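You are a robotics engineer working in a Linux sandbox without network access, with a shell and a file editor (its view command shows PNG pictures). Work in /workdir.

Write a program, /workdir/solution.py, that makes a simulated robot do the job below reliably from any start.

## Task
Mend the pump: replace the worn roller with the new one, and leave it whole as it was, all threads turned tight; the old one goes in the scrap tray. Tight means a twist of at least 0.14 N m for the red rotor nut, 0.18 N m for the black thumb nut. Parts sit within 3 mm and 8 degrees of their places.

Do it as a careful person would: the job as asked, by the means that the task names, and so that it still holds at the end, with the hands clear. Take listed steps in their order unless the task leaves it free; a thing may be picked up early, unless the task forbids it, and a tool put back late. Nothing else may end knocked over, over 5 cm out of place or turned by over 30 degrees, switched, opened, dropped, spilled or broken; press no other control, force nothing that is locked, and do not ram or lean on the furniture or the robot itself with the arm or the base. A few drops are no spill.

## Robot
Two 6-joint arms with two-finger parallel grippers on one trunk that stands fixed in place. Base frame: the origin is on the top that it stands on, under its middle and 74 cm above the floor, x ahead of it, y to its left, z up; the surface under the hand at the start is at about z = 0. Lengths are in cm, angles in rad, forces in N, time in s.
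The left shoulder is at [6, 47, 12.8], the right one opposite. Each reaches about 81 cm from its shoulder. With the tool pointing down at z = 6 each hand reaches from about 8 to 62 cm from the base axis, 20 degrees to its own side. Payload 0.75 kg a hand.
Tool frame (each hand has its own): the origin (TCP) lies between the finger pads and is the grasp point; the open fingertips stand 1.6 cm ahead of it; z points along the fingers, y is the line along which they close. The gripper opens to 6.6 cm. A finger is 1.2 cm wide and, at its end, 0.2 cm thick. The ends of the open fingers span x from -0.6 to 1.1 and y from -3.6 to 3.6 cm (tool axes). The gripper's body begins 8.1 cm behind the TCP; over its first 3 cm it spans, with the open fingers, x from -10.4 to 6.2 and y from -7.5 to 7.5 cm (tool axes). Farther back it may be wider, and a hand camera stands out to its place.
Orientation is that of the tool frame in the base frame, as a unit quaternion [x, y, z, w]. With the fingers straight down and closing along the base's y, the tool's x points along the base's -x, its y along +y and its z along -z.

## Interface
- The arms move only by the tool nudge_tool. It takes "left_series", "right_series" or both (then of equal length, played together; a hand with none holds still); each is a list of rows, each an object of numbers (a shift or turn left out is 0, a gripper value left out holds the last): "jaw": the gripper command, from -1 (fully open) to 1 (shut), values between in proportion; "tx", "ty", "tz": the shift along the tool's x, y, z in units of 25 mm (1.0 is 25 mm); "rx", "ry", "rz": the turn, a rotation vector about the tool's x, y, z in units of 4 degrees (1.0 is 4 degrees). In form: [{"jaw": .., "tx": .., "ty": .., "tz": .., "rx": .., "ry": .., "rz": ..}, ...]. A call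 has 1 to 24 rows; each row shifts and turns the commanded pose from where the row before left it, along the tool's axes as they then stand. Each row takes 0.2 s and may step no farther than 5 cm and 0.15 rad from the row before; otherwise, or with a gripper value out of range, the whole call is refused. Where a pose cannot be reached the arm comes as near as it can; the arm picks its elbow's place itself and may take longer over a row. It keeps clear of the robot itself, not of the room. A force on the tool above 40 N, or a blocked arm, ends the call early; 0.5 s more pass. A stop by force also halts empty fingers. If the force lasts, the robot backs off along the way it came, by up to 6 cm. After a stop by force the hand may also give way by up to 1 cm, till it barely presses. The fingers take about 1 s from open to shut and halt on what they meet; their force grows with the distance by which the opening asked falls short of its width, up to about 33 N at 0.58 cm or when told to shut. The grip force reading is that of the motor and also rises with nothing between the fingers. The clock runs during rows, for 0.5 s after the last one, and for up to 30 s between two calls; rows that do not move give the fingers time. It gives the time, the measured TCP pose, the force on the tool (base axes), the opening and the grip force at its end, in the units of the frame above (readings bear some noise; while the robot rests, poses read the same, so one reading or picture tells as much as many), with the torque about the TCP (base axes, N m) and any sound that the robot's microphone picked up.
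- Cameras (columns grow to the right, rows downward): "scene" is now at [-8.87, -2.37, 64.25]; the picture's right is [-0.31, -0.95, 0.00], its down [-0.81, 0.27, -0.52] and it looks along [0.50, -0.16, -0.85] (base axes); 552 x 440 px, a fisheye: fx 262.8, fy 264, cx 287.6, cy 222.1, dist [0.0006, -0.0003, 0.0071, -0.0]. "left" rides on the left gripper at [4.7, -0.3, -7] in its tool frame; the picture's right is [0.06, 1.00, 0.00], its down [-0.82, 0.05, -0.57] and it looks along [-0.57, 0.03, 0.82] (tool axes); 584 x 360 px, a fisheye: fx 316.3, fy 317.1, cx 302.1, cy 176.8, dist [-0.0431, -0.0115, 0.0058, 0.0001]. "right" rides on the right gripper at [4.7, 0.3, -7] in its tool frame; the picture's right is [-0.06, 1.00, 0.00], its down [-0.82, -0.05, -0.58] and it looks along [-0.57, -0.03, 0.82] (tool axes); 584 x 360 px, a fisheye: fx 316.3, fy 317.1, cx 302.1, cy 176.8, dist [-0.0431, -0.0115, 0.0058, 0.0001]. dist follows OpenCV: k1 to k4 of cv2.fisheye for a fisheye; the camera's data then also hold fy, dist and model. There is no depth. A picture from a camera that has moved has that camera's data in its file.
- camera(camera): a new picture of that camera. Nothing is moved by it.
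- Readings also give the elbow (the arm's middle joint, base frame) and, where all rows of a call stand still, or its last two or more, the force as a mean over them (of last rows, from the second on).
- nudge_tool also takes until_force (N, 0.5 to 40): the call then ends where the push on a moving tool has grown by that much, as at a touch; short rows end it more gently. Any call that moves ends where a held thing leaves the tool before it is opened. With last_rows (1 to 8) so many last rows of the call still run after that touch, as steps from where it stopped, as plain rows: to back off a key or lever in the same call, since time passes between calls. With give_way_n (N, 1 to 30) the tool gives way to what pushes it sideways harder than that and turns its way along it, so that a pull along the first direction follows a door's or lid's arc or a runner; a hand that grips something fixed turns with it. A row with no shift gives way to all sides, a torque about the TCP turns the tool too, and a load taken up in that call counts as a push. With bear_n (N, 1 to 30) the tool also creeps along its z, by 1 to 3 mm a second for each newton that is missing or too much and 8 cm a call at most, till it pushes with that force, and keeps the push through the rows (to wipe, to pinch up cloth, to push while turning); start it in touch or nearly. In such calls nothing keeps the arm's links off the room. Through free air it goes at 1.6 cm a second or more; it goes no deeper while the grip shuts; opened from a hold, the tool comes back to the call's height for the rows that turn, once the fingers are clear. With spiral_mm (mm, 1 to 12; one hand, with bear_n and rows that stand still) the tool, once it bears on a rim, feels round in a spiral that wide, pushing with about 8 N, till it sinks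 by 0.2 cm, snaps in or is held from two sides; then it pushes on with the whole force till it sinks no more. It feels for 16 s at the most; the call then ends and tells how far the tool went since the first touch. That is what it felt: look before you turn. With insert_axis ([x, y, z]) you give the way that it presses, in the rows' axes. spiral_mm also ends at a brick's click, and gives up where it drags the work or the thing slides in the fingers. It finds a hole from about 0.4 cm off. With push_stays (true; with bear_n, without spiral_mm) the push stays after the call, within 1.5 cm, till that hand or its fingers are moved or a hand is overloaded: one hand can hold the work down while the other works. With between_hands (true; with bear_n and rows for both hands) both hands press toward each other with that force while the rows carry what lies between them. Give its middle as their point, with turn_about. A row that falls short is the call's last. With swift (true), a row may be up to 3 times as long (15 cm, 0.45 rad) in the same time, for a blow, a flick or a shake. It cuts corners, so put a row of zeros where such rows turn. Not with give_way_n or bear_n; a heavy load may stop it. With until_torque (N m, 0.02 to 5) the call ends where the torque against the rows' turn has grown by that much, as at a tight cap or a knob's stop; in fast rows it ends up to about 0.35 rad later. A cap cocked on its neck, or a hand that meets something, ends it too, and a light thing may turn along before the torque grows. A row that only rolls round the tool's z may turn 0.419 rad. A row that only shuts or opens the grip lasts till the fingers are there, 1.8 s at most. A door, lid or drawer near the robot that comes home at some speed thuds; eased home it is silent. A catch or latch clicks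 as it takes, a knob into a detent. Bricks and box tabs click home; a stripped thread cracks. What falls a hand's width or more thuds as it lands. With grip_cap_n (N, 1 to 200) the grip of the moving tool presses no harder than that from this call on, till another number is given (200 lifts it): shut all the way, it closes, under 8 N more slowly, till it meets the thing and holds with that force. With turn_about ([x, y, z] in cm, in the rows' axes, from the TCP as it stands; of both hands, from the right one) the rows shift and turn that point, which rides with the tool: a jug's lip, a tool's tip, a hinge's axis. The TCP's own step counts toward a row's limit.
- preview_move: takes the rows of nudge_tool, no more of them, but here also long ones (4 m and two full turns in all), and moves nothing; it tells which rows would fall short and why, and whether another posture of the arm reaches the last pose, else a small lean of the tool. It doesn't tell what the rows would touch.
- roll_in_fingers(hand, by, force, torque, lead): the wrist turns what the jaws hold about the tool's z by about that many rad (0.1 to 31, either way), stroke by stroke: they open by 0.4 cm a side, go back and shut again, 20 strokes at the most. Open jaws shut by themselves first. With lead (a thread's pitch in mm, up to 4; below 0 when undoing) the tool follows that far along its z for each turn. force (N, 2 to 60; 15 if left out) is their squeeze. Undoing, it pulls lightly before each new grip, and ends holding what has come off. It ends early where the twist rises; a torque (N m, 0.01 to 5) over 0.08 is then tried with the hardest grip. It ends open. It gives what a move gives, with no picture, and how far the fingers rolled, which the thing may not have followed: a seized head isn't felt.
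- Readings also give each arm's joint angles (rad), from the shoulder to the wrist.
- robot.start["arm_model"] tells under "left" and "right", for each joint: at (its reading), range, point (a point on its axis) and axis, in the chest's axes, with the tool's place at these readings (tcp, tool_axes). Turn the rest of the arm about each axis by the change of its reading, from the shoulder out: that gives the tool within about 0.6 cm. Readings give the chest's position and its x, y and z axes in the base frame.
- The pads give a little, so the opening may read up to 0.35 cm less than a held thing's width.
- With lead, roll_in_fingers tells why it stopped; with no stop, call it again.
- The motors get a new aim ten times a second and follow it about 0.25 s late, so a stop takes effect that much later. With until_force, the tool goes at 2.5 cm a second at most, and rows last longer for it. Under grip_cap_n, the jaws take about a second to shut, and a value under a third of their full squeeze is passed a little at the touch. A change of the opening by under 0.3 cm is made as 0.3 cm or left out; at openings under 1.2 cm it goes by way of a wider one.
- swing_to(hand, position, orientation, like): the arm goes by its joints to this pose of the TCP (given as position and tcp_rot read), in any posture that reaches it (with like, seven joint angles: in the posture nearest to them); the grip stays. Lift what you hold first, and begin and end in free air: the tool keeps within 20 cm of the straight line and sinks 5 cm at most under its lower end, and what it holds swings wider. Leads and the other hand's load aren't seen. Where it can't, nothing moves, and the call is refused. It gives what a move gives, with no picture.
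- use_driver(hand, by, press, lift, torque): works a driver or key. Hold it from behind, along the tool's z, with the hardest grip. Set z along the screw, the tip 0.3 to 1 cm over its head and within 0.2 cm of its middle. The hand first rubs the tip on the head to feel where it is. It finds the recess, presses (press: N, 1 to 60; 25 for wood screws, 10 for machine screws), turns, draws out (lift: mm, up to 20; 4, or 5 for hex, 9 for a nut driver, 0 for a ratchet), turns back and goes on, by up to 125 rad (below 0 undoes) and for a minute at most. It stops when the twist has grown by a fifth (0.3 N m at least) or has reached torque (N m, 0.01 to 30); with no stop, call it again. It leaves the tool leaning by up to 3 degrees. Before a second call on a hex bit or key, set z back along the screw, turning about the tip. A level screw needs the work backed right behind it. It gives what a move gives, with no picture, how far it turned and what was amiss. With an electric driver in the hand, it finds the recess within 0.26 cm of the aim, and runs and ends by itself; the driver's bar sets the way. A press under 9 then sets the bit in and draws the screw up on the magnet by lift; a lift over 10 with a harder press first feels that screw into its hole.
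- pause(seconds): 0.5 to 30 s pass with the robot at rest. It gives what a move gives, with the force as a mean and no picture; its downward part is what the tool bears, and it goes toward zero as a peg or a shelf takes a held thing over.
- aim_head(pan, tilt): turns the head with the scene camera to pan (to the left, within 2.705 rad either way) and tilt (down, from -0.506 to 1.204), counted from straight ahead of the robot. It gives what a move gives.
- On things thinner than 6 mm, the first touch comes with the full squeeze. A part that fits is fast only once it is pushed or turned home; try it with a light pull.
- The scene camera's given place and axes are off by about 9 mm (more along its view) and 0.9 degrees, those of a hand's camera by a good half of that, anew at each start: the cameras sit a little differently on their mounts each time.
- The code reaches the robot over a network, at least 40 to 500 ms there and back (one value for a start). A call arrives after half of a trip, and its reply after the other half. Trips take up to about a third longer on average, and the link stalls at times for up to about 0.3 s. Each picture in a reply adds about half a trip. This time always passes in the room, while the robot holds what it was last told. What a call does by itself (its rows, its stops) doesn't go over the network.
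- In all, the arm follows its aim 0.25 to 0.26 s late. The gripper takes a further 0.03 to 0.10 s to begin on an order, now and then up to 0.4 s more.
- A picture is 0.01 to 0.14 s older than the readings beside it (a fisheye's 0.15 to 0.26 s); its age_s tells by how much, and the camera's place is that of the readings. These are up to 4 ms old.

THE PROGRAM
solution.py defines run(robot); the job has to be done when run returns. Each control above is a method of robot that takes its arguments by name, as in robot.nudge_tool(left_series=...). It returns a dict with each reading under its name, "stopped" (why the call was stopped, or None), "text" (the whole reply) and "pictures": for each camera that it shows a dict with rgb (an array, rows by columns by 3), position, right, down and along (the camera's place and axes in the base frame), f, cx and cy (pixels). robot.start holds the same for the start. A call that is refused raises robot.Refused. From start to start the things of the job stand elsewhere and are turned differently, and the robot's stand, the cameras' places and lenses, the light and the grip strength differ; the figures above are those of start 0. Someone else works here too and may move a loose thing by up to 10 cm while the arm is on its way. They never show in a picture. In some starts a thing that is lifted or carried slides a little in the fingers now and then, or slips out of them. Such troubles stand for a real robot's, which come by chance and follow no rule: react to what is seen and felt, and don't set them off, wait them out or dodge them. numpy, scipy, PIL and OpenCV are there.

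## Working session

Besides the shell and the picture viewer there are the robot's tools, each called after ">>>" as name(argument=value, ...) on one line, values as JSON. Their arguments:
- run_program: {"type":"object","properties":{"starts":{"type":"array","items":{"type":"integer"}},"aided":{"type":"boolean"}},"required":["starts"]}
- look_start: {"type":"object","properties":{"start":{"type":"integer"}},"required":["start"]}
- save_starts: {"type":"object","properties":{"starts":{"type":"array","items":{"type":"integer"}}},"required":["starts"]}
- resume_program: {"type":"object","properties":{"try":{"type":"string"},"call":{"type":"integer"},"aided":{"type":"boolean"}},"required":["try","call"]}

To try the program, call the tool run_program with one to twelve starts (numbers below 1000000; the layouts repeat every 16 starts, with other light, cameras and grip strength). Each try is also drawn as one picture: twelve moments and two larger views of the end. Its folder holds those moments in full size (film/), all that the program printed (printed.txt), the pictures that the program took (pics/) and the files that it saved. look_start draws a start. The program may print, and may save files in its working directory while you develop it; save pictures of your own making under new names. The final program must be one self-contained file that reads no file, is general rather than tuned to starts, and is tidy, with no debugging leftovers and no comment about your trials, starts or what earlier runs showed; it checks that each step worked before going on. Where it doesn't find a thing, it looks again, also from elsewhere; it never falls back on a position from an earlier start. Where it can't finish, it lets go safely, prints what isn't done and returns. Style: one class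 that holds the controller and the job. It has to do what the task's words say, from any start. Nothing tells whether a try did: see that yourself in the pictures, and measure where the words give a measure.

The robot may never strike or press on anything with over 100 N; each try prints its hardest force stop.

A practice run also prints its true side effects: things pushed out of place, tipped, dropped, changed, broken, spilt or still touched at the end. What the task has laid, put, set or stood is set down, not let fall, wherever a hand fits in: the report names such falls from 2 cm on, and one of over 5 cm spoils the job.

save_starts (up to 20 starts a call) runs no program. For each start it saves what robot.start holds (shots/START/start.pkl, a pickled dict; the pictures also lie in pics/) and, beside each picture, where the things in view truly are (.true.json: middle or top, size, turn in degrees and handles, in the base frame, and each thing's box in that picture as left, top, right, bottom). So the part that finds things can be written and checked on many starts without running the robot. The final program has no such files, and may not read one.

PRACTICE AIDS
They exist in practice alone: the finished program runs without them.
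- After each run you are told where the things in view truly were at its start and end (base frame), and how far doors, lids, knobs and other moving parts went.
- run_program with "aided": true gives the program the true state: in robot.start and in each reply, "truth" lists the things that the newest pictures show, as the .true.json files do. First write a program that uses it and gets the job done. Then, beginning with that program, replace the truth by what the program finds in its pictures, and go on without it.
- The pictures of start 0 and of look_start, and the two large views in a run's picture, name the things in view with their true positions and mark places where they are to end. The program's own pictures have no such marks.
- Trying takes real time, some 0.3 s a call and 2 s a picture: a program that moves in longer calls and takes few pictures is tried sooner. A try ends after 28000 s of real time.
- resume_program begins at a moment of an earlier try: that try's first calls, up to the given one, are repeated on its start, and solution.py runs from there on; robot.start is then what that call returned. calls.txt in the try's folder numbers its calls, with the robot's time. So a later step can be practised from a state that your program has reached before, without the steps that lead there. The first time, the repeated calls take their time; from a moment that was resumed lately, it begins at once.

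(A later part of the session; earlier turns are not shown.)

```bash
cd /workdir; cat src/c_parts.py src/d_ctrl.py
```

```text
# ---------------------------------------------------------------- the pump and its parts

POSTS = (np.array([0.0, 6.0]), np.array([0.0, -6.0]))
PIN_CIRCLE = 1.9
PINS = [PIN_CIRCLE * np.array([np.cos(angle), np.sin(angle)]) for angle in np.arange(4) * np.pi / 2]
FRAME = [slab((5.5, 7.5), 0.25, -0.25, 5.0, "steel", weight=0.4, bevel=0.25),
         slab((1.2, 9.9), 0.1, 0.0, 0.4), cylinder(4.0, 5.0, 8.4, "dark", arc=0.98, weight=0.5),
         cylinder(2.8, 5.0, 6.2), cylinder(2.75, 6.2, 8.4), cylinder(0.3, 8.4, 10.3, "any", weight=0.5, bevel=0.1)]
for post in POSTS:
    FRAME += [cylinder(0.7, 5.0, 11.3, at=post), cylinder(0.3, 11.3, 13.1, "any", post, weight=0.5, bevel=0.1)]
TRAY_HALF = np.array([4.1, 5.3])
TRAY_WALLS = [slab(TRAY_HALF * (1 - axis) + 0.5, 0.5, 0.0, 2.8, at=side * axis * TRAY_HALF)
              for axis in np.eye(2) for side in (-1, 1)]
TRAY_FLOOR = 0.4
THREAD = 0.6
PITCH = 0.1
ANY_YAW = np.radians(np.arange(-180, 180, 15))


def make_part(name, solids, colour, width, seat, **details):
    """A part, with its origin under its middle.

    It first meets its pin entry above where it comes to rest. The TCP takes it grip above its origin and ahead
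    beyond its axis. It looks the same when turned by period (0 if round), and is then gripped at one
    of yaws. After a fall it may lie tipped by any of tips. A nut is tight from the twist tight on.
    """
    return SimpleNamespace(**{"ahead": 0.0, "period": 0.0, "yaws": ANY_YAW, "tips": (), "tight": None, **details},
                           name=name, solids=solids, colour=colour, width=width, seat=pose(seat), place=pose(seat),
                           height=max(solid.top for solid in solids), middle=(solids[0].bottom + solids[0].top) / 2,
                           area=3.3 * np.prod(solids[0].half), state="fitted")


def make_nut(name, colour, seat, tight):
    head, insert = ("red", "not red") if colour == "red" else ("dark", "light")
    solids = [cylinder(1.33, 0.6, 1.8, head, weight=0.12), cylinder(0.8, 0.0, 0.6, "any", weight=0.5),
              cylinder(0.8, 1.8, 1.8, insert), cylinder(0.31, 1.8, 1.8, "dark", weight=0.5),
              cylinder(0.31, 0.0, 0.0, "dark", weight=0.5)]
    return make_part(name, solids, colour, 2.7, seat, entry=0.4, grip=2.25, tips=np.radians([45, 90, 180]), tight=tight)


def make_roller(name, colour):
    solids = [cylinder(0.85, 0.03, 2.14, "any"), cylinder(0.82, 2.2, 2.2, "any", weight=0.5),
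              cylinder(0.35, 2.12, 2.12, "dark", weight=0.3)]
    return make_part(name, solids, colour, 1.7, (0, 0, 6.2), entry=2.9, grip=2.5, ahead=0.25, tips=np.radians([90]))


def make_parts():
    parts = [make_nut("left thumb nut", "black", (*POSTS[0], 12.1), 0.18),
             make_nut("right thumb nut", "black", (*POSTS[1], 12.1), 0.18),
             make_part("guard", [slab((2.69, 7.49), 0.8, 0.0, 0.78, "amber")], "amber", 5.4, (0, 0, 11.3),
                       entry=1.8, grip=1.6, ahead=0.2, period=np.pi, yaws=np.radians([-90, 90])),
             make_nut("rotor nut", "red", (0, 0, 9.3), 0.14),
             make_part("disc", [cylinder(2.71, 0.0, 0.8, "blue")], "blue", 5.4, (0, 0, 8.5),
                       entry=1.8, grip=1.75, ahead=0.2, period=np.pi / 2, yaws=np.radians([-135, -45, 45, 135])),
             make_roller("worn roller", "brown"), make_roller("new roller", "white")]
    parts[-1].state, parts[-1].place = "loose", None
    return {part.name: part for part in parts}


def tipped(part, spot, tip):
    """The pose of a part that rests on a spot, tipped by this angle about the spot's y axis."""
    turned = pose(turn=[0, tip, 0]) @ pose(-UP * part.middle)
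    return spot @ raised(turned, -lowest(turned, corners(part.solids)))


def spot_under(part, place):
    return pose([*apply(place, UP * part.middle)[:2], lowest(place, corners(part.solids))], UP * yaw_of(place))


def grasp_at(part, place, yaw, lean=0.0):
    """The tool's pose to take a part, with the yaw counted from the part's."""
    behind = part.grip - part.middle if tilt(place) < 0.3 else 1.0
    tool = pointing_down(apply(place, UP * part.middle), yaw_of(place) + yaw, lean) @ pose([-part.ahead, 0, -behind])
    return raised(tool, max(lowest(place, corners(part.solids)) - lowest(tool, FINGER_TIP), 0))


def askew(grasp):
    """The angle between a held part's axis and the fingers."""
    return np.pi - tilt(grasp)


def rotor_solids(bare=None):
    """The rollers and pins in the rotor's frame; one pin may be bare."""
    solids = [cylinder(0.75, 6.2, 8.5), cylinder(0.3, 8.5, 10.3)]
    for index, pin in enumerate(PINS):
        solids.append(cylinder(0.2, 9.1, 9.1, "any", pin, weight=0.5))
        if index == bare:
            solids.append(cylinder(0.28, 6.2, 9.0, "any", pin))
        else:
            solids += [cylinder(0.85, 6.2, 8.4, at=pin), cylinder(0.28, 8.4, 9.0, at=pin),
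                       cylinder(0.85, 8.4, 8.4, "any", pin, weight=0.5), cylinder(0.43, 8.4, 8.4, "any", pin, weight=0.5)]
    return solids


def hole_yaw(view, disc):
    """By how much, within an eighth of a turn, the pin holes are turned from a disc's axes."""
    angles = np.arange(120) * 2 * np.pi / 120
    rings = np.stack([np.c_[radius * np.cos(angles), radius * np.sin(angles), np.full(120, 0.8)]
                      for radius in PIN_CIRCLE + np.linspace(-0.35, 0.35, 7)], 1)
    colours = np.log(sample(view.rgb, pixels_of(view, apply(disc, rings))) + 10)
    face = np.median(colours[(np.arange(120)[:, None] + np.arange(-14, 15)) % 120], axis=(1, 2))
    holes = np.clip(np.linalg.norm(colours - face[:, None], axis=-1) - 0.06, 0, 0.12).sum(1)
    return np.angle(holes @ np.exp(4j * angles)) / 4


def gripper_points(opening):
    """Points on the fingers, the gripper's body, its bracket and the wrist, in the tool's frame."""
    points = [[x, side * min(opening / 2 + y, 7.5), 1.6 - back] for side in (-1, 1) for back in (0, 1, 2, 3.5, 5, 7)
              for x in (-0.2 - 0.37 * back, 0.9 + 0.3 * back) for y in (0.1 * back, 0.3 + 0.6 * back)]
    for z in (-8.1, -11.0):
        points += [[x, y, z] for x in np.linspace(-4, 6.2, 7) for y in np.linspace(-7.5, 7.5, 9)]
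        points += [[x, y, z] for x in np.linspace(-10.4, -5.5, 4) for y in np.linspace(-4, 4, 5)]
    points += [[x, y, -6.0] for x in (3.2, 6.2) for y in (-2, 0, 2)]
    points += [[5 * np.cos(angle), 5 * np.sin(angle), z] for angle in np.arange(8) * np.pi / 4 for z in (-15, -19, -23)]
    return np.array(points)

# ---------------------------------------------------------------- the controller and the job

FULL_OPENING = 6.6
ROLL_LIMIT = 2.95
TRAVEL_HEIGHT = 17.5
HEAD_AIMS = ((0.0, 1.0), (-0.5, 1.1), (0.5, 1.1))
LEANS = np.radians([0, 15, -15, 28, -28, -36, 45])
# A part that is held far askew is put down nearly upright or, failing that, on its side.
TIPS = np.radians([0, 12, -12, 24, -24, 90, -90, 100, -100, 110, -110])
TRIES = 5
# Errors that are learnt: the pump's x, y and yaw, then for each arm six joint offsets, two sags and
# the camera's mount.
ARM_SPREAD = np.r_[0.03, 0.02, 0.02, 0.07, 0.05, 0.04, 0.004, 0.004, [0.5] * 3, [0.008] * 3]
LOCAL_SPREAD = scatter(0.04, 0.04, 0.04, 0.002, 0.002, 0.002)
# By how much a joint's command leads it while it moves down or up, with the hand 40 cm out.
LEADS = np.array([[-4, -38, -16, -4, -7, -5], [4, -2, 3, 4, 7, 5]]) / 1000
# Nearer to its shoulder than this, the hand makes the upper arm lean back, where a wall may be.
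LEAST_STRETCH = 30.0


def jaw_for(opening):
    return float(np.clip(1 - 2 * opening / FULL_OPENING, -1, 1))


class PumpMender:
    """Drives the arms and does the job. A step that goes wrong raises a RuntimeError and is tried anew."""

    def __init__(self, robot):
        self.robot = robot
        self.reading = robot.start
        self.parts = make_parts()
        self.leaflet = pose([7, 0, 0])
        self.tray = None
        self.rotor = np.eye(4)
        self.worn_pin = None
        self.setbacks = 0
        self.free = np.zeros(GRID.shape[:2], bool)
        self.errors = np.r_[30.0, 0.0, 0.0, np.zeros(2 * len(ARM_SPREAD))]
        self.scene_fix = inv(self.pump_pose())
        self.spread = np.diag(np.r_[1.5, 1.5, 0.03, ARM_SPREAD, ARM_SPREAD] ** 2)
        self.arms = {}
        for index, hand in enumerate(HANDS):
            self.arms[hand] = SimpleNamespace(
                chain=make_chain(robot.start["arm_model"][hand], robot.start["chest position"]),
                slot=3 + index * len(ARM_SPREAD) + np.arange(len(ARM_SPREAD)),
                mount=inv(self.read_pose(hand)) @ make_view(robot.start["pictures"][hand]).given,
                command=None, leads=LEADS.copy(), local=np.eye(4), holds=None, grasp=None, unsure=False,
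                mounted=False, resting=False)

    # ------------------------------------------------------------ readings and their errors

    def call(self, control, **arguments):
        self.reading = getattr(self.robot, control)(**arguments)
        return self.reading

    def read_pose(self, hand):
        return pose(self.reading[hand + "_position"], Rotation.from_quat(self.reading[hand + "_tcp_rot"]).as_matrix())

    def angles(self, hand):
        return np.array(self.reading[hand + "_joint angles"])[JOINTS]

    def opening(self, hand):
        return self.reading[hand + "_gripper_width"]

    def pump_pose(self, errors=None):
        errors = self.errors if errors is None else errors
        return pose([errors[0], errors[1], 0], UP * errors[2])

    def joint_errors(self, hand, angles, errors):
        own = errors[self.arms[hand].slot]
        levers = -forward(self.arms[hand].chain, angles)[1][2, 1:3]
        return own[:6] + np.r_[0, own[6:8] * (levers - [45, 33]) / 10, 0, 0, 0]

    def modelled(self, hand, read, errors):
        """Where the tool is by the learnt errors, when it is read at this pose."""
        chain, angles = self.arms[hand].chain, self.angles(hand)
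        true = forward(chain, angles + self.joint_errors(hand, angles, errors))[0]
        return inv(self.pump_pose(errors)) @ true @ inv(forward(chain, angles)[0]) @ read

    def tool(self, hand):
        return self.modelled(hand, self.read_pose(hand), self.errors) @ self.arms[hand].local

    def mount(self, hand, errors=None):
        errors = self.errors if errors is None else errors
        return self.arms[hand].mount @ twist(errors[self.arms[hand].slot[8:]])

    def angles_for(self, hand, goal, near=None, least_bend=0.24):
        """The joint readings at which the tool truly has this pose, and by how much they miss it."""
        arm = self.arms[hand]
        near = self.angles(hand) if near is None else near
        goal = self.pump_pose() @ goal @ inv(arm.local)
        true, miss = inverse(arm.chain, goal, near + self.errors[arm.slot[:6]], least_bend)
        return true - self.joint_errors(hand, true, self.errors), miss

    def aim(self, hand):
        """The joint angles that are commanded."""
        arm = self.arms[hand]
        return inverse(arm.chain, arm.command, self.angles(hand), 0.1)[0]

    # ------------------------------------------------------------ moving

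    def leads(self, hand, angles):
        """The band of leads within which the joints stick; the shoulder's grows with its load."""
        arm = self.arms[hand]
        return arm.leads * [1, -forward(arm.chain, angles)[1][2, 1] / 40, 1, 1, 1, 1]

    def rows(self, start, poses, jaw=None):
        rows = []
        for goal in poses:
            step = untwist(inv(start) @ goal) / np.repeat([2.5, np.radians(4)], 3)
            rows.append(dict(zip(("tx", "ty", "tz", "rx", "ry", "rz"), map(float, step))))
            if jaw is not None:
                rows[-1]["jaw"] = jaw_for(jaw)
            start = goal
        return rows

    def send(self, hand, poses, jaw=None):
        """Commands these poses (as read, base frame) one after the other."""
        arm = self.arms[hand]
        steps, start = [], arm.command
        for goal in poses:
            way = gap(start, goal)
            count = int(max(np.linalg.norm(way[:3]) / 4.5, np.linalg.norm(way[3:]) / 0.145)) + 1
            steps += [moved(start, way * (index + 1) / count) for index in range(count)]
            start = goal
        rows, arm.command = self.rows(arm.command, steps, jaw), None
        for first in range(0, len(rows), 24):
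            reply = self.call("nudge_tool", **{hand + "_series": rows[first:first + 24]})
            if reply["stopped"] or "out of reach" in reply["text"]:
                break
        else:
            arm.command = start
        if arm.holds and self.opening(hand) < 0.7 * self.parts[arm.holds].width:
            self.lose(hand)
        if reply["stopped"]:
            raise RuntimeError(f"the {hand} arm was stopped: {reply['stopped']}")
        return arm.command is not None

    def resume_command(self, hand):
        """Commands the pose at which the arm stays as it is."""
        arm = self.arms[hand]
        angles, _ = inverse(arm.chain, self.read_pose(hand), self.angles(hand))
        angles = angles + self.leads(hand, angles).mean(0)
        angles[2] = max(angles[2], 0.3)
        command = forward(arm.chain, angles)[0]
        self.call("swing_to", hand=hand, position=command[:3, 3].tolist(),
                  orientation=Rotation.from_matrix(command[:3, :3]).as_quat().tolist(),
                  like=np.insert(angles, 2, 0.0).tolist())
        arm.command = command

    def move(self, hand, *goals, jaw=None, pace=3.0):
        """Goes through these poses on straight lines, with the joints' friction made up for."""
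        arm = self.arms[hand]
        if arm.command is None:
            self.resume_command(hand)
        start, arm.resting = self.tool(hand), False
        angles = self.angles_for(hand, start)[0]
        lead = self.aim(hand) - angles
        poses, run = [], np.zeros(6)
        for goal in goals:
            roll = wrapped(self.angles_for(hand, goal, angles)[0][5])
            spin = (np.clip(roll, -ROLL_LIMIT, ROLL_LIMIT) - angles[5]) * arm.chain.sense
            goal = rolled(goal, (np.clip(roll, -ROLL_LIMIT, ROLL_LIMIT) - roll) * arm.chain.sense)
            way = gap(start, rolled(goal, -spin))
            count = int(max(np.linalg.norm(way[:3]) / pace, (np.linalg.norm(way[3:]) + abs(spin)) / 0.14)) + 1
            for part in np.arange(1, count + 1) / count:
                wanted = self.angles_for(hand, rolled(moved(start, way * part), spin * part), angles)[0]
                step, angles = wanted - angles, wanted
                run = np.where(run * step > 0, run + step, step)
                low, high = self.leads(hand, angles)
                if np.linalg.norm(way[:3]) < 1.2:
                    low, high = np.minimum(low, lead), np.maximum(high, lead)
                lead = np.clip(lead + 6 * step, low, high)
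                poses.append(forward(arm.chain, angles + lead)[0])
            start = goal
        if not self.send(hand, poses + poses[-1:], jaw):
            return False
        lead = angles + lead - inverse(arm.chain, self.read_pose(hand), self.angles(hand))[0]
        for joint in np.flatnonzero((np.abs(run) > 0.04) & (angles[2] > 0.7)):
            side = int(run[joint] > 0)
            change = np.clip(lead[joint] - self.leads(hand, angles)[side, joint], -0.006, 0.006)
            arm.leads[side, joint] += 0.3 * change
        return True

    def trim(self, hand, goal, point=(0, 0, 0), within=0.05, tries=5, height=np.inf):
        """Brings a point of the tool over its goal with the wrist, which sticks the least.

        The shoulder helps if the point is more than height too high or too low.
        """
        arm = self.arms[hand]
        for attempt in range(tries):
            error = gap(self.tool(hand) @ pose(point), goal @ pose(point))
            self.note("   trim", hand, np.round(10 * error[:3], 1), np.round(np.degrees(error[3:]), 1), arm.command is not None and np.round(1000 * (self.aim(hand) - self.angles(hand)), 1))  # DEV
            joints = [3, 4, 1] if abs(error[2]) > height else [3, 4]
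            if np.linalg.norm(error[:2]) < within * (1 + 0.25 * attempt) and len(joints) == 2:
                return
            if arm.command is None or np.linalg.norm(error[:2]) > 0.4 or len(joints) == 3 and abs(error[2]) > 1.0:
                self.move(hand, goal, pace=1.0)
                continue
            angles, aim = self.angles(hand), self.aim(hand)
            tool, jacobian = forward(arm.chain, angles)
            levers = jacobian[:3] + np.cross(jacobian[3:].T, tool[:3, :3] @ point).T
            steps = np.linalg.solve(levers[:len(joints), joints], (self.pump_pose()[:3, :3] @ error[:3])[:len(joints)])
            edges = angles + np.array([[0.9, 0.1], [0.1, 0.9]]) @ self.leads(hand, angles)
            for joint, step in zip(joints, steps):
                if abs(step) > 0.001:
                    aim[joint] = step + (max if step > 0 else min)(aim[joint], edges[int(step > 0), joint])
            self.send(hand, [forward(arm.chain, aim)[0]] * 2)

    def settle(self, hand, goal):
        """Makes up for what a move to this pose has missed."""
        self.trim(hand, goal, within=0.12, tries=4, height=0.25)

    def ease(self, hand):
        """Takes the load off an arm that presses on something."""
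        arm = self.arms[hand]
        if arm.command is None:
            self.resume_command(hand)
        else:
            angles = self.angles(hand)
            self.send(hand, [forward(arm.chain, angles + self.leads(hand, angles).mean(0))[0]])

    def roll(self, hand):
        """The wrist's angle, clockwise from above."""
        return self.angles(hand)[5] * self.arms[hand].chain.sense

    def twirl(self, hand, roll, opening, place=None, rate=0.41, **options):
        """Sets the fingers, then turns the wrist alone to this angle.

        The other joints creep meanwhile; given a place, they are made to creep toward it, and to
        stand in for the elbow, which hardly does.
        """
        arm = self.arms[hand]
        if arm.command is None:
            self.resume_command(hand)
        angles, aim = self.angles(hand), self.aim(hand)
        if place is not None:
            wanted = self.angles_for(hand, pointing_down(place, yaw_of(self.tool(hand))))[0]
            jacobian = forward(arm.chain, angles)[1] * np.c_[[1, 1, 1, 8, 8, 8]]
            costs = jacobian.T @ jacobian
            steps = np.linalg.solve(costs + np.diag([0, 0, 60, 0, 0, 0]), costs @ (wanted - angles))
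            low, high = self.leads(hand, angles)
            aim[:5] = (angles + np.clip((low + high) / 2 + 2.5 * steps, low, high))[:5]
        start, angle = forward(arm.chain, aim)[0], roll - aim[5] * arm.chain.sense
        count = int(abs(angle) / rate) + 1
        rows = self.rows(arm.command, [start]) * (place is not None) + [{"jaw": jaw_for(opening)}]
        rows += [{"rz": float(angle / count / np.radians(4))}] * count
        reply = self.call("nudge_tool", **{hand + "_series": rows}, **options)
        arm.command = None if reply["stopped"] or "out of reach" in reply["text"] else rolled(start, angle)
        return reply

    def set_jaw(self, hand, opening, **options):
        self.call("nudge_tool", **{hand + "_series": [{"jaw": jaw_for(opening)}]}, **options)
        return self.opening(hand)

    # ------------------------------------------------------------ looking

    def picture(self, hand):
        """A picture from a hand, with the camera's and the tool's pose and the fingers masked."""
        arm = self.arms[hand]
        view = make_view(self.robot.camera(camera=hand)["pictures"][hand])
        view.hand, view.read = hand, view.given @ inv(arm.mount)
        view.opening = self.opening(hand)
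        self.place_view(view)
        self.keep(view)  # DEV
        return view

    def place_view(self, view):
        view.tool = self.modelled(view.hand, view.read, self.errors) @ self.arms[view.hand].local
        view.camera = view.tool @ self.mount(view.hand)
        from_tool, view.hidden = inv(self.mount(view.hand)), 0 * view.hidden
        for side in (-1, 1):
            wedge = np.vstack([FINGER_TIP, FINGER_INNER_EDGE, FINGER_OUTER_EDGE, [-3.0, 0.8, -6.0], [2.0, 0.5, -6.0]])
            root = [[x, y, z] for x, z in ((2.1, -2.7), (3.0, -4.0), (0, -6.0)) for y in (0.4, 4.5)]
            hide(view, apply(from_tool, on_finger(wedge, side, view.opening)))
            hide(view, apply(from_tool, on_finger(root, side, view.opening)))

    def learn(self, predict, hand, view, edges_from, floor, span=0, least=(40, 0.55), shifts=()):
        """Fits an outline whose pose in the camera's frame follows from the errors, and updates these."""
        expected = predict(self.errors)
        jacobian = np.zeros((6, len(self.errors)))
        for index in np.r_[0:3, self.arms[hand].slot]:
            nearby = predict(self.errors + 1e-5 * np.eye(len(self.errors))[index])
            jacobian[:, index] = untwist(inv(expected) @ nearby) / 1e-5
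        spread = jacobian @ self.spread @ jacobian.T + floor
        starts = [expected]
        if span:
            before, after = slide(view, edges_from(inv(expected)[:3, 3]), expected, span)
            starts = [pose(turn=np.cross(before, after)) @ expected, pose(10 * (after - before)) @ expected]
            starts += [shifted(expected, shift) for shift in shifts]
        reaches = (12, 8, 5, 3, 2) if span else (5, 3, 2)
        best = max((fit(view, edges_from, expected, spread, start, reaches) for start in starts), key=lambda f: f.count)
        step, known = untwist(inv(expected) @ best.placed), np.linalg.inv(spread)
        self.note("   learn", hand, best.count, round(best.share, 2), "maha", round(step @ known @ step, 1), view=view, fit=best)  # DEV
        if best.count < least[0] or best.share < least[1] or step @ known @ step > 80:
            return None
        gain = self.spread @ jacobian.T @ known
        self.errors = self.errors + gain @ step
        self.spread = self.spread - gain @ (spread - best.spread) @ gain.T
        return best.placed

    def learn_mount(self, view):
        """Finds how the camera sits on the hand from the fingers' outline."""
        bare = SimpleNamespace(**{**vars(view), "hidden": 0 * view.hidden})
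        placed = self.learn(lambda errors: inv(self.mount(view.hand, errors)), view.hand, bare,
                            lambda eye: finger_outline(view.opening), scatter(0.01, 0.01, 0.01, 0.001, 0.001, 0.001),
                            span=40, least=(88, 0.88), shifts=0.5 * (np.array(list(np.ndindex(3, 3, 3))) - 1))
        self.place_view(view)
        return placed is not None

    def pump_solids(self):
        """The pump as it now is; the parts on it have some play, and count for less."""
        solids = list(FRAME)
        for part in self.parts.values():
            if part.state == "fitted" and "roller" not in part.name:
                solids += set_at(part.solids, np.r_[part.seat[:2, 3], (part.place if part.tight else part.seat)[2, 3]], 0.4)
        return solids

    def past_load(self, view):
        """The picture with what its hand holds masked."""
        arm = self.arms[view.hand]
        return without(view, self.parts[arm.holds].solids, view.tool @ arm.grasp) if arm.holds else view

    def sight_pump(self, view, span=0):
        """Corrects the arm's pose by the pump's outline in its picture."""
        hand, arm, solids = view.hand, self.arms[view.hand], self.pump_solids()
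        carry = view.tool[:3, :3]
        lever = np.block([[carry, np.cross(view.tool[:3, 3], carry.T).T], [np.zeros((3, 3)), carry]])
        placed = self.learn(lambda errors: inv(self.modelled(hand, view.read, errors) @ self.mount(hand, errors)),
                            hand, self.past_load(view), lambda eye: outline(solids, eye), lever @ LOCAL_SPREAD @ lever.T, span)
        if placed is None:
            return False
        arm.local = inv(self.modelled(hand, view.read, self.errors)) @ inv(placed) @ inv(self.mount(hand))
        self.note("   local", np.round(10 * gap(view.tool, inv(placed) @ inv(self.mount(hand)))[:3], 1), np.round(10 * arm.local[:3, 3], 1), np.round(np.degrees(rotvec(arm.local[:3, :3])), 2))  # DEV
        self.place_view(view)
        return True

    def sight_rotor(self, view, bare=None, search=False):
        """Measures how the rotor is turned."""
        starts = [rolled(self.rotor, angle) for angle in np.radians(np.arange(-45, 45, 6) if search else [-10, -5, 5, 10])]
        found = match(self.past_load(view), rotor_solids(bare), self.rotor, scatter(0.03, 0.03, 0.03, 0.001, 0.001, 0.1),
                      starts=starts)
        self.note("   rotor", round(np.degrees(heading(found.place)), 1), found.count, round(found.share, 2), view=view, fit=found)  # DEV
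        if found.count < 40 or found.share < 0.62:
            return False
        self.rotor = pose(turn=UP * heading(found.place))
        return True

    def best_fit(self, view, part, fits):
        """The part's pose by the best of some fits, if that is a good one. The first is the likeliest."""
        found = max(fits, key=lambda found: (found.count >= 20) * (found.share + 0.08 * (found is fits[0])))
        self.note("   part", part.name, np.round(found.place[:3, 3], 2), "tilt", round(np.degrees(tilt(found.place)), 1), found.count, round(found.share, 2), *([np.round([f.share for f in fits[:1] + sorted(fits[1:], key=lambda f: -f.share)[:2]], 2)] if len(fits) > 1 else []), view=view, fit=found)  # DEV
        if found.count < 20 or found.share < 0.66:
            return None
        return rolled(found.place, hole_yaw(view, found.place)) if part.name == "disc" else found.place

    def sight_part(self, view, part, guess, spread, span=8, starts=()):
        """The part's pose if it is seen near the guess."""
        return self.best_fit(view, part, [match(view, part.solids, guess, spread, span, starts)])

    def sight_loose(self, view, part, spot):
        """The pose of a loose part if it is seen near this spot, upright or fallen over."""
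        uneven = 0.008 if spot[2, 3] < 1 else 0.1
        starts = [spot @ pose([0, step, 0]) for step in (-3, -1.5, 1.5, 3)] * (part.name == "guard")
        fallen = [tipped(part, rolled(spot, yaw), tip) for tip in part.tips for yaw in (ANY_YAW[::2] if tip < 3 else [0])]
        spread = scatter(1.5, 1.5, 0.3, uneven, uneven, 0.1)
        place = self.best_fit(view, part, [match(view, part.solids, guess, spread, 14, starts) for guess in [spot] + fallen])
        return None if place is None or apply(place, UP * part.middle)[2] < spot[2, 3] - 0.5 else place

    def check_load(self, view):
        """Measures how the held part sits in the fingers, and gives its pose."""
        arm = self.arms[view.hand]
        part, guess, spread = self.parts[arm.holds], view.tool @ arm.grasp, scatter(0.3, 0.3, 0.3, 0.1, 0.1, 0.03)
        place = self.best_fit(view, part, [match(view, part.solids, guess, spread / 25),
                                           match(view, part.solids, guess, spread, 8)])
        if place is None:
            slid = [view.tool @ pose([x, 0, 1.3 + z], [0, pivot, 0]) @ pose([0, 0, -1.3]) @ arm.grasp
                    for x in (-0.5, 0, 0.5) for z in (-0.5, 0, 0.5) for pivot in (-0.5, -0.2, 0, 0.2, 0.5)]
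            place = self.sight_part(view, part, guess, 9 * spread, 12, slid)
        if place is None:
            arm.unsure = True
            raise RuntimeError(f"the {part.name} doesn't sit in the fingers as it should")
        arm.grasp, arm.unsure = inv(view.tool) @ place, False
        self.note("   grasp", np.round(10 * arm.grasp[:3, 3], 1), np.round(np.degrees(arm.grasp[:2, 2]), 1))  # DEV
        return place

    def lose(self, hand):
        arm = self.arms[hand]
        part, arm.holds = self.parts[arm.holds], None
        part.state, part.place = "lost", self.tool(hand) @ arm.grasp
        raise RuntimeError(f"the {part.name} slipped out of the fingers")

    def scene_view(self):
        view = make_view(self.robot.camera(camera="scene")["pictures"]["scene"])
        view.camera = self.scene_fix @ view.given
        ball = 6.0 * unit(np.array(list(np.ndindex(3, 3, 3))) - 1.0)
        for hand, arm in self.arms.items():
            tool = self.tool(hand)
            joints = [*apply(inv(self.pump_pose()), [arm.chain.points[0], self.reading[hand + "_elbow"]]),
                      apply(tool, -19 * UP)]
            links = [np.vstack([start + ball, end + ball]) for start, end in zip(joints, joints[1:])]
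            load = [apply(tool @ arm.grasp, corners(self.parts[arm.holds].solids))] if arm.holds else []
            for points in links + load + [apply(tool, 1.15 * gripper_points(FULL_OPENING))]:
                hide(view, apply(inv(view.camera), points))
        self.keep(view)  # DEV
        return view

    def bench_masks(self, view, height):
        """What a picture shows of the bench, without the pump, the robot and the leaflet."""
        masks = bench_map(without(view, self.pump_solids() + self.robot_solids(7.0)), height)
        before = apply(inv(self.leaflet), np.dstack([GRID, 0 * GRID[..., 0]]))
        before = (before[..., 0] < 0.3 * height) | grown(masks["bench"], 10) & (np.abs(before[..., 1]) > 15)
        return {name: mask & before for name, mask in masks.items()}

    def robot_solids(self, up_to=40.0):
        feet = [cylinder(11.0, 0.0, 12.0, at=(3, side * 47)) for side in (-1, 1)]
        return set_at([cylinder(5.5, 0.0, 7.0), cylinder(3.0, 0.0, up_to)] + feet, inv(self.pump_pose())[:3, 3])
```

```bash
cd /workdir; sed -n 1,345p src/e_job.py
```

```text
    # ------------------------------------------------------------ choosing poses

    def shoulder(self, hand):
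        return apply(inv(self.pump_pose()), self.arms[hand].chain.points[0])[:2]

    def stretch(self, hand, place):
        return np.linalg.norm(np.asarray(place)[:2] - self.shoulder(hand))

    def bearing(self, hand, place):
        """The yaw at which the wrist is in the middle of its range."""
        return np.arctan2(*(np.asarray(place)[:2] - self.shoulder(hand))[::-1])

    def nearer_hand(self, place):
        return min(HANDS, key=lambda hand: self.stretch(hand, place))

    def reaches(self, hand, goal):
        """Whether the arm can come down to this pose from the height of travel."""
        angles, miss = self.angles_for(hand, goal, least_bend=0.5)
        if miss > 0.05 or abs(wrapped(angles[5])) > ROLL_LIMIT:
            return False
        return self.angles_for(hand, raised(goal, TRAVEL_HEIGHT - goal[2, 3]), angles)[1] < 0.3

    def clearance(self, goal, opening, but=None):
        """How near the gripper comes to other things on its way down to this pose."""
        points = apply(goal, gripper_points(opening))
        headroom = points[gripper_points(opening)[:, 2] < -5.5, 2].min()
        things = [(self.pump_solids() + self.robot_solids(), np.eye(4))]
        things += [(part.solids[:1], part.place) for part in self.parts.values()
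                   if part.state == "loose" and part.place is not None and part is not but]
        if self.tray is not None:
            things.append((TRAY_WALLS, self.tray))
        gaps = [distance(solid, apply(inv(place), points)).min() for solids, place in things for solid in solids]
        board = apply(inv(self.leaflet), points)
        return min(*gaps, headroom, (0.87 * (0.55 * board[:, 2] - board[:, 0]) + np.maximum(np.abs(board[:, 1]) - 30, 0)).min())

    def choose(self, options, opening=None, but=None):
        """The hand and pose of the cheapest (cost, hand, pose) that is in reach and, given an opening, clear."""
        rated, best = [], (np.inf, None, None)
        for cost, hand, goal in options:
            if self.stretch(hand, goal[:3, 3]) < 70 and goal[2, 2] < -0.66:
                roll = wrapped(self.bearing(hand, goal[:3, 3]) - yaw_of(goal))
                rated.append((cost + 0.1 * abs(roll - self.roll(hand)) + 0.1 * abs(roll), hand, goal))
        for cost, hand, goal in sorted(rated, key=lambda option: option[0]):
            if cost < best[0]:
                room = np.inf if opening is None else self.clearance(goal, opening, but)
                cost += 3 * max(1.5 - room, 0) ** 2
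                if room > -0.2 and cost < best[0] and self.reaches(hand, goal):
                    best = cost, hand, goal
        return best[1:]

    def grasps(self, part, place, hand):
        """Ways to take a loose part; those along its axis and with this hand cost least."""
        options = []
        for other in HANDS:
            for lean in LEANS[:1] if part.period and self.stretch(other, place[:3, 3]) < 50 else LEANS:
                for yaw in part.yaws if part.period or abs(place[2, 2]) > 0.95 else (0, np.pi):
                    goal = grasp_at(part, place, yaw, lean)
                    angle = askew(inv(goal) @ place)
                    options.append((6 * (other != hand) + 6 * (angle > 0.2) + 10 * angle, other, goal))
        return options

    def placings(self, hand, spot, keep_yaw=False, tips=(0,)):
        """The tool's poses that bring what it holds onto this spot, turned in any way that looks the same."""
        arm = self.arms[hand]
        part = self.parts[arm.holds]
        yaws = np.arange(0, 2 * np.pi - 0.1, part.period) if part.period else ANY_YAW
        return [(5 * (keep_yaw and yaw != 0) + 20 * abs(tip), hand, tipped(part, rolled(spot, yaw), tip) @ inv(arm.grasp))
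                for yaw in yaws for tip in tips]

    # ------------------------------------------------------------ getting about

    def travel(self, hand, goal, opening=None):
        """Goes up, across and down, once the other arm is out of the way."""
        self.rest(HANDS[hand == "left"])
        self.cross(hand, goal, opening)

    def cross(self, hand, goal, opening=None):
        now = self.tool(hand)
        if apart(now, goal) < 1.5 and np.linalg.norm(gap(now, goal)[3:]) < 0.25:
            poses = [raised(goal, now[2, 3] - goal[2, 3])] * bool(now[2, 3] > goal[2, 3] + 1)
        else:
            start, end = (raised(frame, max(TRAVEL_HEIGHT - frame[2, 3], 0)) for frame in (now, goal))
            middle = moved(start, gap(start, end) / 2)
            away = np.r_[middle[:2, 3] - self.shoulder(hand), 0]
            lacking = LEAST_STRETCH - np.linalg.norm(away)
            poses = [start] * bool(start[2, 3] > now[2, 3] + 0.3) + [shifted(middle, lacking * unit(away))] * bool(lacking > 2)
            poses += [end] * bool(end[2, 3] > goal[2, 3] + 0.3)
        for _ in range(2):
            if self.move(hand, *poses, goal, jaw=opening, pace=3.5):
                return
            poses = poses[-1:] if apart(self.tool(hand), goal) > 1.5 else []

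    def rest(self, hand):
        if not self.arms[hand].resting:
            place = apply(inv(self.pump_pose()), [33, 32 if hand == "left" else -32, 25])
            self.cross(hand, pointing_down(place))
            self.arms[hand].resting = True

    def look_from(self, hand, place, yaw):
        """A picture from over this place, or from as near to it as the arm comes."""
        away = np.asarray(place[:2]) - self.shoulder(hand)
        stretch = np.clip(np.linalg.norm(away), LEAST_STRETCH, 61.5 - 0.45 * place[2])
        place = np.r_[self.shoulder(hand) + stretch * unit(away), place[2]]
        self.travel(hand, pointing_down(place, yaw), None if self.arms[hand].holds else FULL_OPENING)
        return self.picture(hand)

    # ------------------------------------------------------------ finding things

    def find_pump(self):
        for hand in HANDS:
            self.rest(hand)
        for pan, down in HEAD_AIMS:
            self.call("aim_head", pan=pan, tilt=down)
            view = self.scene_view()
            fits = [match(view, self.pump_solids(), pose(patch[:3, 3]), scatter(2, 2, 0.7, 0.012, 0.012, 0.03), 10)
                    for patch in patches(bench_map(view, 12.0), "amber", self.parts["guard"].area)]
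            best = max(fits, key=lambda found: found.count, default=None)
            self.note("pump", best and (best.count, best.share, best.place[:3, 3]), view=view, fit=best)  # DEV
            if best and best.count > 80 and best.share > 0.5:
                self.errors[:2] = (inv(self.scene_fix) @ best.place)[:2, 3]
                view.camera = inv(best.placed)
                self.scene_fix = view.camera @ inv(view.given)
                foot = leaflet_foot(bench_map(without(view, self.pump_solids()), 0.0))
                self.leaflet = self.leaflet if foot is None else foot
                self.sight_tray(view)
                self.sight_bench(view)
                self.note("leaflet", foot is not None and (foot[0, 3], np.degrees(heading(foot))), "tray", self.tray is not None and self.tray[:2, 3])  # DEV
                return
        raise RuntimeError("the pump isn't to be seen")

    def calibrate(self, hand):
        """Learns an arm's errors from the fingers and from the pump, seen from several sides."""
        side = 1 if hand == "left" else -1
        before = self.errors.copy(), self.spread.copy()
        lift, seen = self.setbacks * 1.0, 0
        for x, y, z, yaw in ((-8, 5, 21, 0.0), (-3, 4, 19, 0.0), (-5, 8, 18, -0.8), (-1, 9, 18, -1.4), (-3, 5, 19, 0.5)):
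            view = self.look_from(hand, [x - lift, side * y, z + lift + 1.5 * (not seen)], side * yaw)
            if not self.arms[hand].mounted:
                self.arms[hand].mounted = self.learn_mount(view)
            seen += self.sight_pump(view, 16 if seen else 60)
        if seen < 4 or not self.arms[hand].mounted:
            (self.errors, self.spread), self.arms[hand].local, self.arms[hand].mounted = before, np.eye(4), False
            raise RuntimeError(f"the {hand} hand's camera doesn't make out the pump")

    def sight_tray(self, view):
        found = patches(self.bench_masks(view, 2.0), "yellow", 90.0)
        if found:
            self.tray = found[0] if self.tray is None else min(found, key=lambda patch: apart(patch, self.tray))
        return bool(found)

    def sight_bench(self, view):
        """Notes where the bench is bare."""
        masks = self.bench_masks(view, 0.0)
        self.free = np.where(masks["seen"], masks["bench"], self.free)

    def survey(self, at_once=False):
        """Pictures of the bench from one place after another; the first may be taken with the arms as they are."""
        if at_once:
            yield self.scene_view()
        for hand in HANDS:
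            self.rest(hand)
        yield self.scene_view()
        for x, y in ((5, 0), (4, -18), (4, 18), (-9, -12), (-9, 12), (-20, -18), (-20, 18), (-8, -30)):
            hand = self.nearer_hand([x, y])
            yield self.look_from(hand, [x, y + (4 if hand == "left" else -4), TRAVEL_HEIGHT + 0.5], 0.0)

    def spots_of(self, view, part, near):
        """Where a picture shows something like this part, nearest first; a lost part may lie on the pump."""
        found, solids = patches(self.bench_masks(view, 0.7 * part.height), part.colour, part.area), self.pump_solids()
        for top in {solid.top for solid in solids if solid.half.min() > 2 and part.state == "lost"}:
            for patch in patches(bench_map(view, top + 0.7 * part.height), part.colour, part.area, anywhere=True):
                if top == max([0] + [solid.top for solid in solids if plan_distance(solid, patch[:3, 3]) < 0]):
                    found.append(raised(patch, top))
        others = [other.place for other in self.parts.values() if other is not part and other.place is not None
                  and (other.state == "loose" or other.state == "fitted" and other.colour == part.colour)]
        found = [patch for patch in found if all(apart(patch, other) > 1.5 for other in others)]
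        turns = [wrapped(heading(patch) - yaw_of(near), np.pi) * (part.name == "guard") for patch in found]
        found = [pose(patch[:3, 3], UP * (yaw_of(near) + turn)) for patch, turn in zip(found, turns)]
        return sorted(found, key=lambda patch: apart(patch, near))

    def likely_spots(self, part):
        near, tried = np.eye(4) if part.place is None else part.place, []
        if part.state == "loose" and part.place is not None:
            yield part.place
        for view in self.survey():
            for spot in self.spots_of(view, part, near)[:3]:
                if sum(apart(spot, other) < 2 for other in tried) < 2:
                    tried.append(spot)
                    yield spot

    def find(self, part, hand):
        """Brings a hand over a loose part, and measures how the part lies."""
        for guess in self.likely_spots(part):
            guess = guess if tilt(guess) < 0.5 else spot_under(part, guess)
            options = self.grasps(part, guess, hand)
            options += [(cost + 30, other, raised(goal, 3)) for cost, other, goal in options]
            taker, goal = self.choose(options, self.room_for(part), part)
            self.note(" guess", part.name, guess[:3, 3], taker)  # DEV
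            if taker is None:
                continue
            self.travel(taker, raised(goal, 7), FULL_OPENING)
            view = self.picture(taker)
            for spot in self.spots_of(view, part, guess)[:2] + [guess]:
                place = self.sight_loose(view, part, spot)
                if place is not None:
                    part.state, part.place = "loose", place
                    return
        part.state = "lost"
        raise RuntimeError(f"the {part.name} isn't to be found")

    def room_at(self, part, yaw):
        """For each place on the bench, how far the part would lie from other things."""
        free = self.free.copy()
        for other in self.parts.values():
            if other.state == "loose" and other.place is not None:
                free &= plan_distance(other.solids[0], apply(inv(other.place), np.dstack([GRID, 0 * self.free]))) > 0.5
        room = cv2.distanceTransform(free.astype(np.uint8), cv2.DIST_L2, 5) * CELL
        ends = np.ptp(part.solids[0].half) / CELL * np.array([-np.sin(yaw), np.cos(yaw)])
        return np.min([np.roll(room, np.round(side * ends).astype(int), (0, 1)) for side in (-1, 0, 1)], 0) - part.width / 2

    def free_place(self, hand, taker):
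        """The tool's pose to set what it holds down on bare bench, within easy reach of the taker too."""
        part = self.parts[self.arms[hand].holds]
        view = self.scene_view()
        self.sight_tray(view)
        self.sight_bench(view)
        spots, now, options = GRID[::4, ::4].reshape(-1, 2), self.tool(hand)[:2, 3], []
        stretches = np.array([np.linalg.norm(spots - self.shoulder(other), axis=1) for other in (hand, taker)])
        handy = (stretches.max(0) < 54) & (stretches.min(0) > LEAST_STRETCH) & (spots[:, 0] > 9 - self.errors[0])
        for yaw in np.radians([0, 45, 90, -45] if part.name == "guard" else [0]):
            room = self.room_at(part, yaw)[::4, ::4].ravel()
            costs = np.linalg.norm(spots - now, axis=1) + 6 * np.maximum(4.0 - room, 0) + np.maximum(spots[:, 0], 0)
            options += [(costs[index] + 3 * abs(yaw), *spots[index], yaw) for index in np.flatnonzero(handy & (room > 1.3))]
        tips = TIPS if len(part.tips) and askew(self.arms[hand].grasp) > 0.55 else TIPS[:1]
        for _, x, y, yaw in sorted(options)[::3][:60]:
            goal = self.choose(self.placings(hand, pose([x, y, 0], UP * yaw), bool(part.period), tips), self.room_for(part))[1]
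            if goal is not None and self.clearance(goal, self.room_for(part)) > 1.0:
                return goal
        raise RuntimeError(f"there is no room for the {part.name}")

    # ------------------------------------------------------------ taking and putting down

    def room_for(self, part):
        """The opening with which the fingers pass round a part."""
        return min(part.width + 1.3, FULL_OPENING)

    def holder(self, part):
        return next((hand for hand in HANDS if self.arms[hand].holds == part.name), None)

    def grip(self, hand, part):
        if abs(self.set_jaw(hand, 0, grip_cap_n=200) - part.width) > 0.4:
            self.set_jaw(hand, self.room_for(part))
            raise RuntimeError(f"the fingers missed the {part.name}")

    def take(self, hand, part):
        """Notes that the hand holds the part; a round part's y axis is taken along the tool's."""
        arm, grasp = self.arms[hand], inv(self.tool(hand)) @ part.place
        arm.grasp = grasp if part.period else rolled(grasp, yaw_of(inv(grasp)))
        arm.holds, arm.unsure, part.state = part.name, False, "held"

    def let_go(self, hand, state, keep_shut=False):
        arm = self.arms[hand]
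        part = self.parts[arm.holds]
        part.state, part.place, arm.holds = state, self.tool(hand) @ arm.grasp, None
        if not keep_shut:
            self.ease(hand)
            self.set_jaw(hand, min(part.width + 1.0, FULL_OPENING))

    def pick_up(self, part, hand):
        """Takes a loose part from the bench, with this hand if it can, and tells which hand has it."""
        self.find(part, hand)
        hand, goal = self.choose(self.grasps(part, part.place, hand), self.room_for(part), part)
        if hand is None:
            raise RuntimeError(f"the fingers can't get at the {part.name}")
        yaw, lean = yaw_of(goal) - yaw_of(part.place), np.arcsin(-goal[2, 0])
        heights = (2.5, 0.0)
        if apart(self.tool(hand), goal) > 1.5 or np.linalg.norm(gap(self.tool(hand), goal)[3:]) > 0.25:
            heights = (4.5, *heights)
        for height in heights:
            goal = raised(grasp_at(part, part.place, yaw, lean), height)
            if height > 3:
                self.travel(hand, goal, self.room_for(part))
            else:
                self.move(hand, goal, jaw=self.room_for(part), pace=1.0)
            doubt = 1.0 if height > 3 else 0.4
            place = self.sight_part(self.picture(hand), part, part.place, scatter(doubt, doubt, 0.3, 0.008, 0.008, 0.04),
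                                    int(24 * doubt))
            if place is None and (height or not self.setbacks):
                raise RuntimeError(f"the {part.name} is no longer where it was")
            part.place = part.place if place is None else place
        self.settle(hand, grasp_at(part, part.place, yaw, lean))
        self.grip(hand, part)
        self.take(hand, part)
        self.move(hand, raised(self.tool(hand), 3), pace=1.5)
        self.check_load(self.picture(hand))
        return hand

    def lower(self, hand, goal):
        """Sets what the hand holds down, where the tool has this pose, and draws the hand up."""
        arm = self.arms[hand]
        place = goal @ arm.grasp
        if not arm.unsure:
            self.check_load(self.picture(hand))
        goal, ground = place @ inv(arm.grasp), lowest(place, corners(self.parts[arm.holds].solids))
        goal = raised(goal, max(ground - lowest(goal, gripper_points(self.opening(hand))), 0))
        self.move(hand, raised(goal, 1.2), pace=1.5)
        for depth in (0.25, 0.6):
            self.move(hand, raised(goal, -depth), pace=0.4)
            self.note("   lowered", np.round(10 * gap(goal, self.tool(hand))[:3], 1), self.reading[hand + "_ft_force"])  # DEV
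            if self.tool(hand)[2, 3] < goal[2, 3] + 0.15 or self.reading[hand + "_ft_force"][2] > 12:
                break
        self.let_go(hand, "loose")
        self.move(hand, raised(self.tool(hand), 5), pace=1.5)

    def set_aside(self, part, taker):
        """Puts a held part on the bench, where this hand can take it."""
        hand = self.holder(part)
        goal = self.free_place(hand, taker)
        self.travel(hand, raised(goal, 4))
        self.lower(hand, goal)
        part.place = spot_under(part, part.place)
        part.place[2, 3] = 0.0

    def holds_well(self, hand):
        """Whether the hand holds its part straight and by its middle."""
        arm = self.arms[hand]
        part = self.parts[arm.holds]
        angle, off = askew(arm.grasp), abs(arm.grasp[0, 3] - part.ahead)
        return not arm.unsure and (angle < 0.1 and off < 0.25 if part.tight else angle < 0.17 and off < 0.7)

    def fetch(self, part, hand):
        """Sees to it that this hand has a good hold of the part."""
        for _ in range(5):
            holder = self.holder(part) or self.pick_up(part, hand)
            if holder == hand and self.holds_well(hand):
                return
            self.set_aside(part, hand)
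        raise RuntimeError(f"the {hand} hand gets no good hold of the {part.name}")

    # ------------------------------------------------------------ work on the pump

    def hand_for(self, part):
        return self.nearer_hand(part.seat[:3, 3])
```

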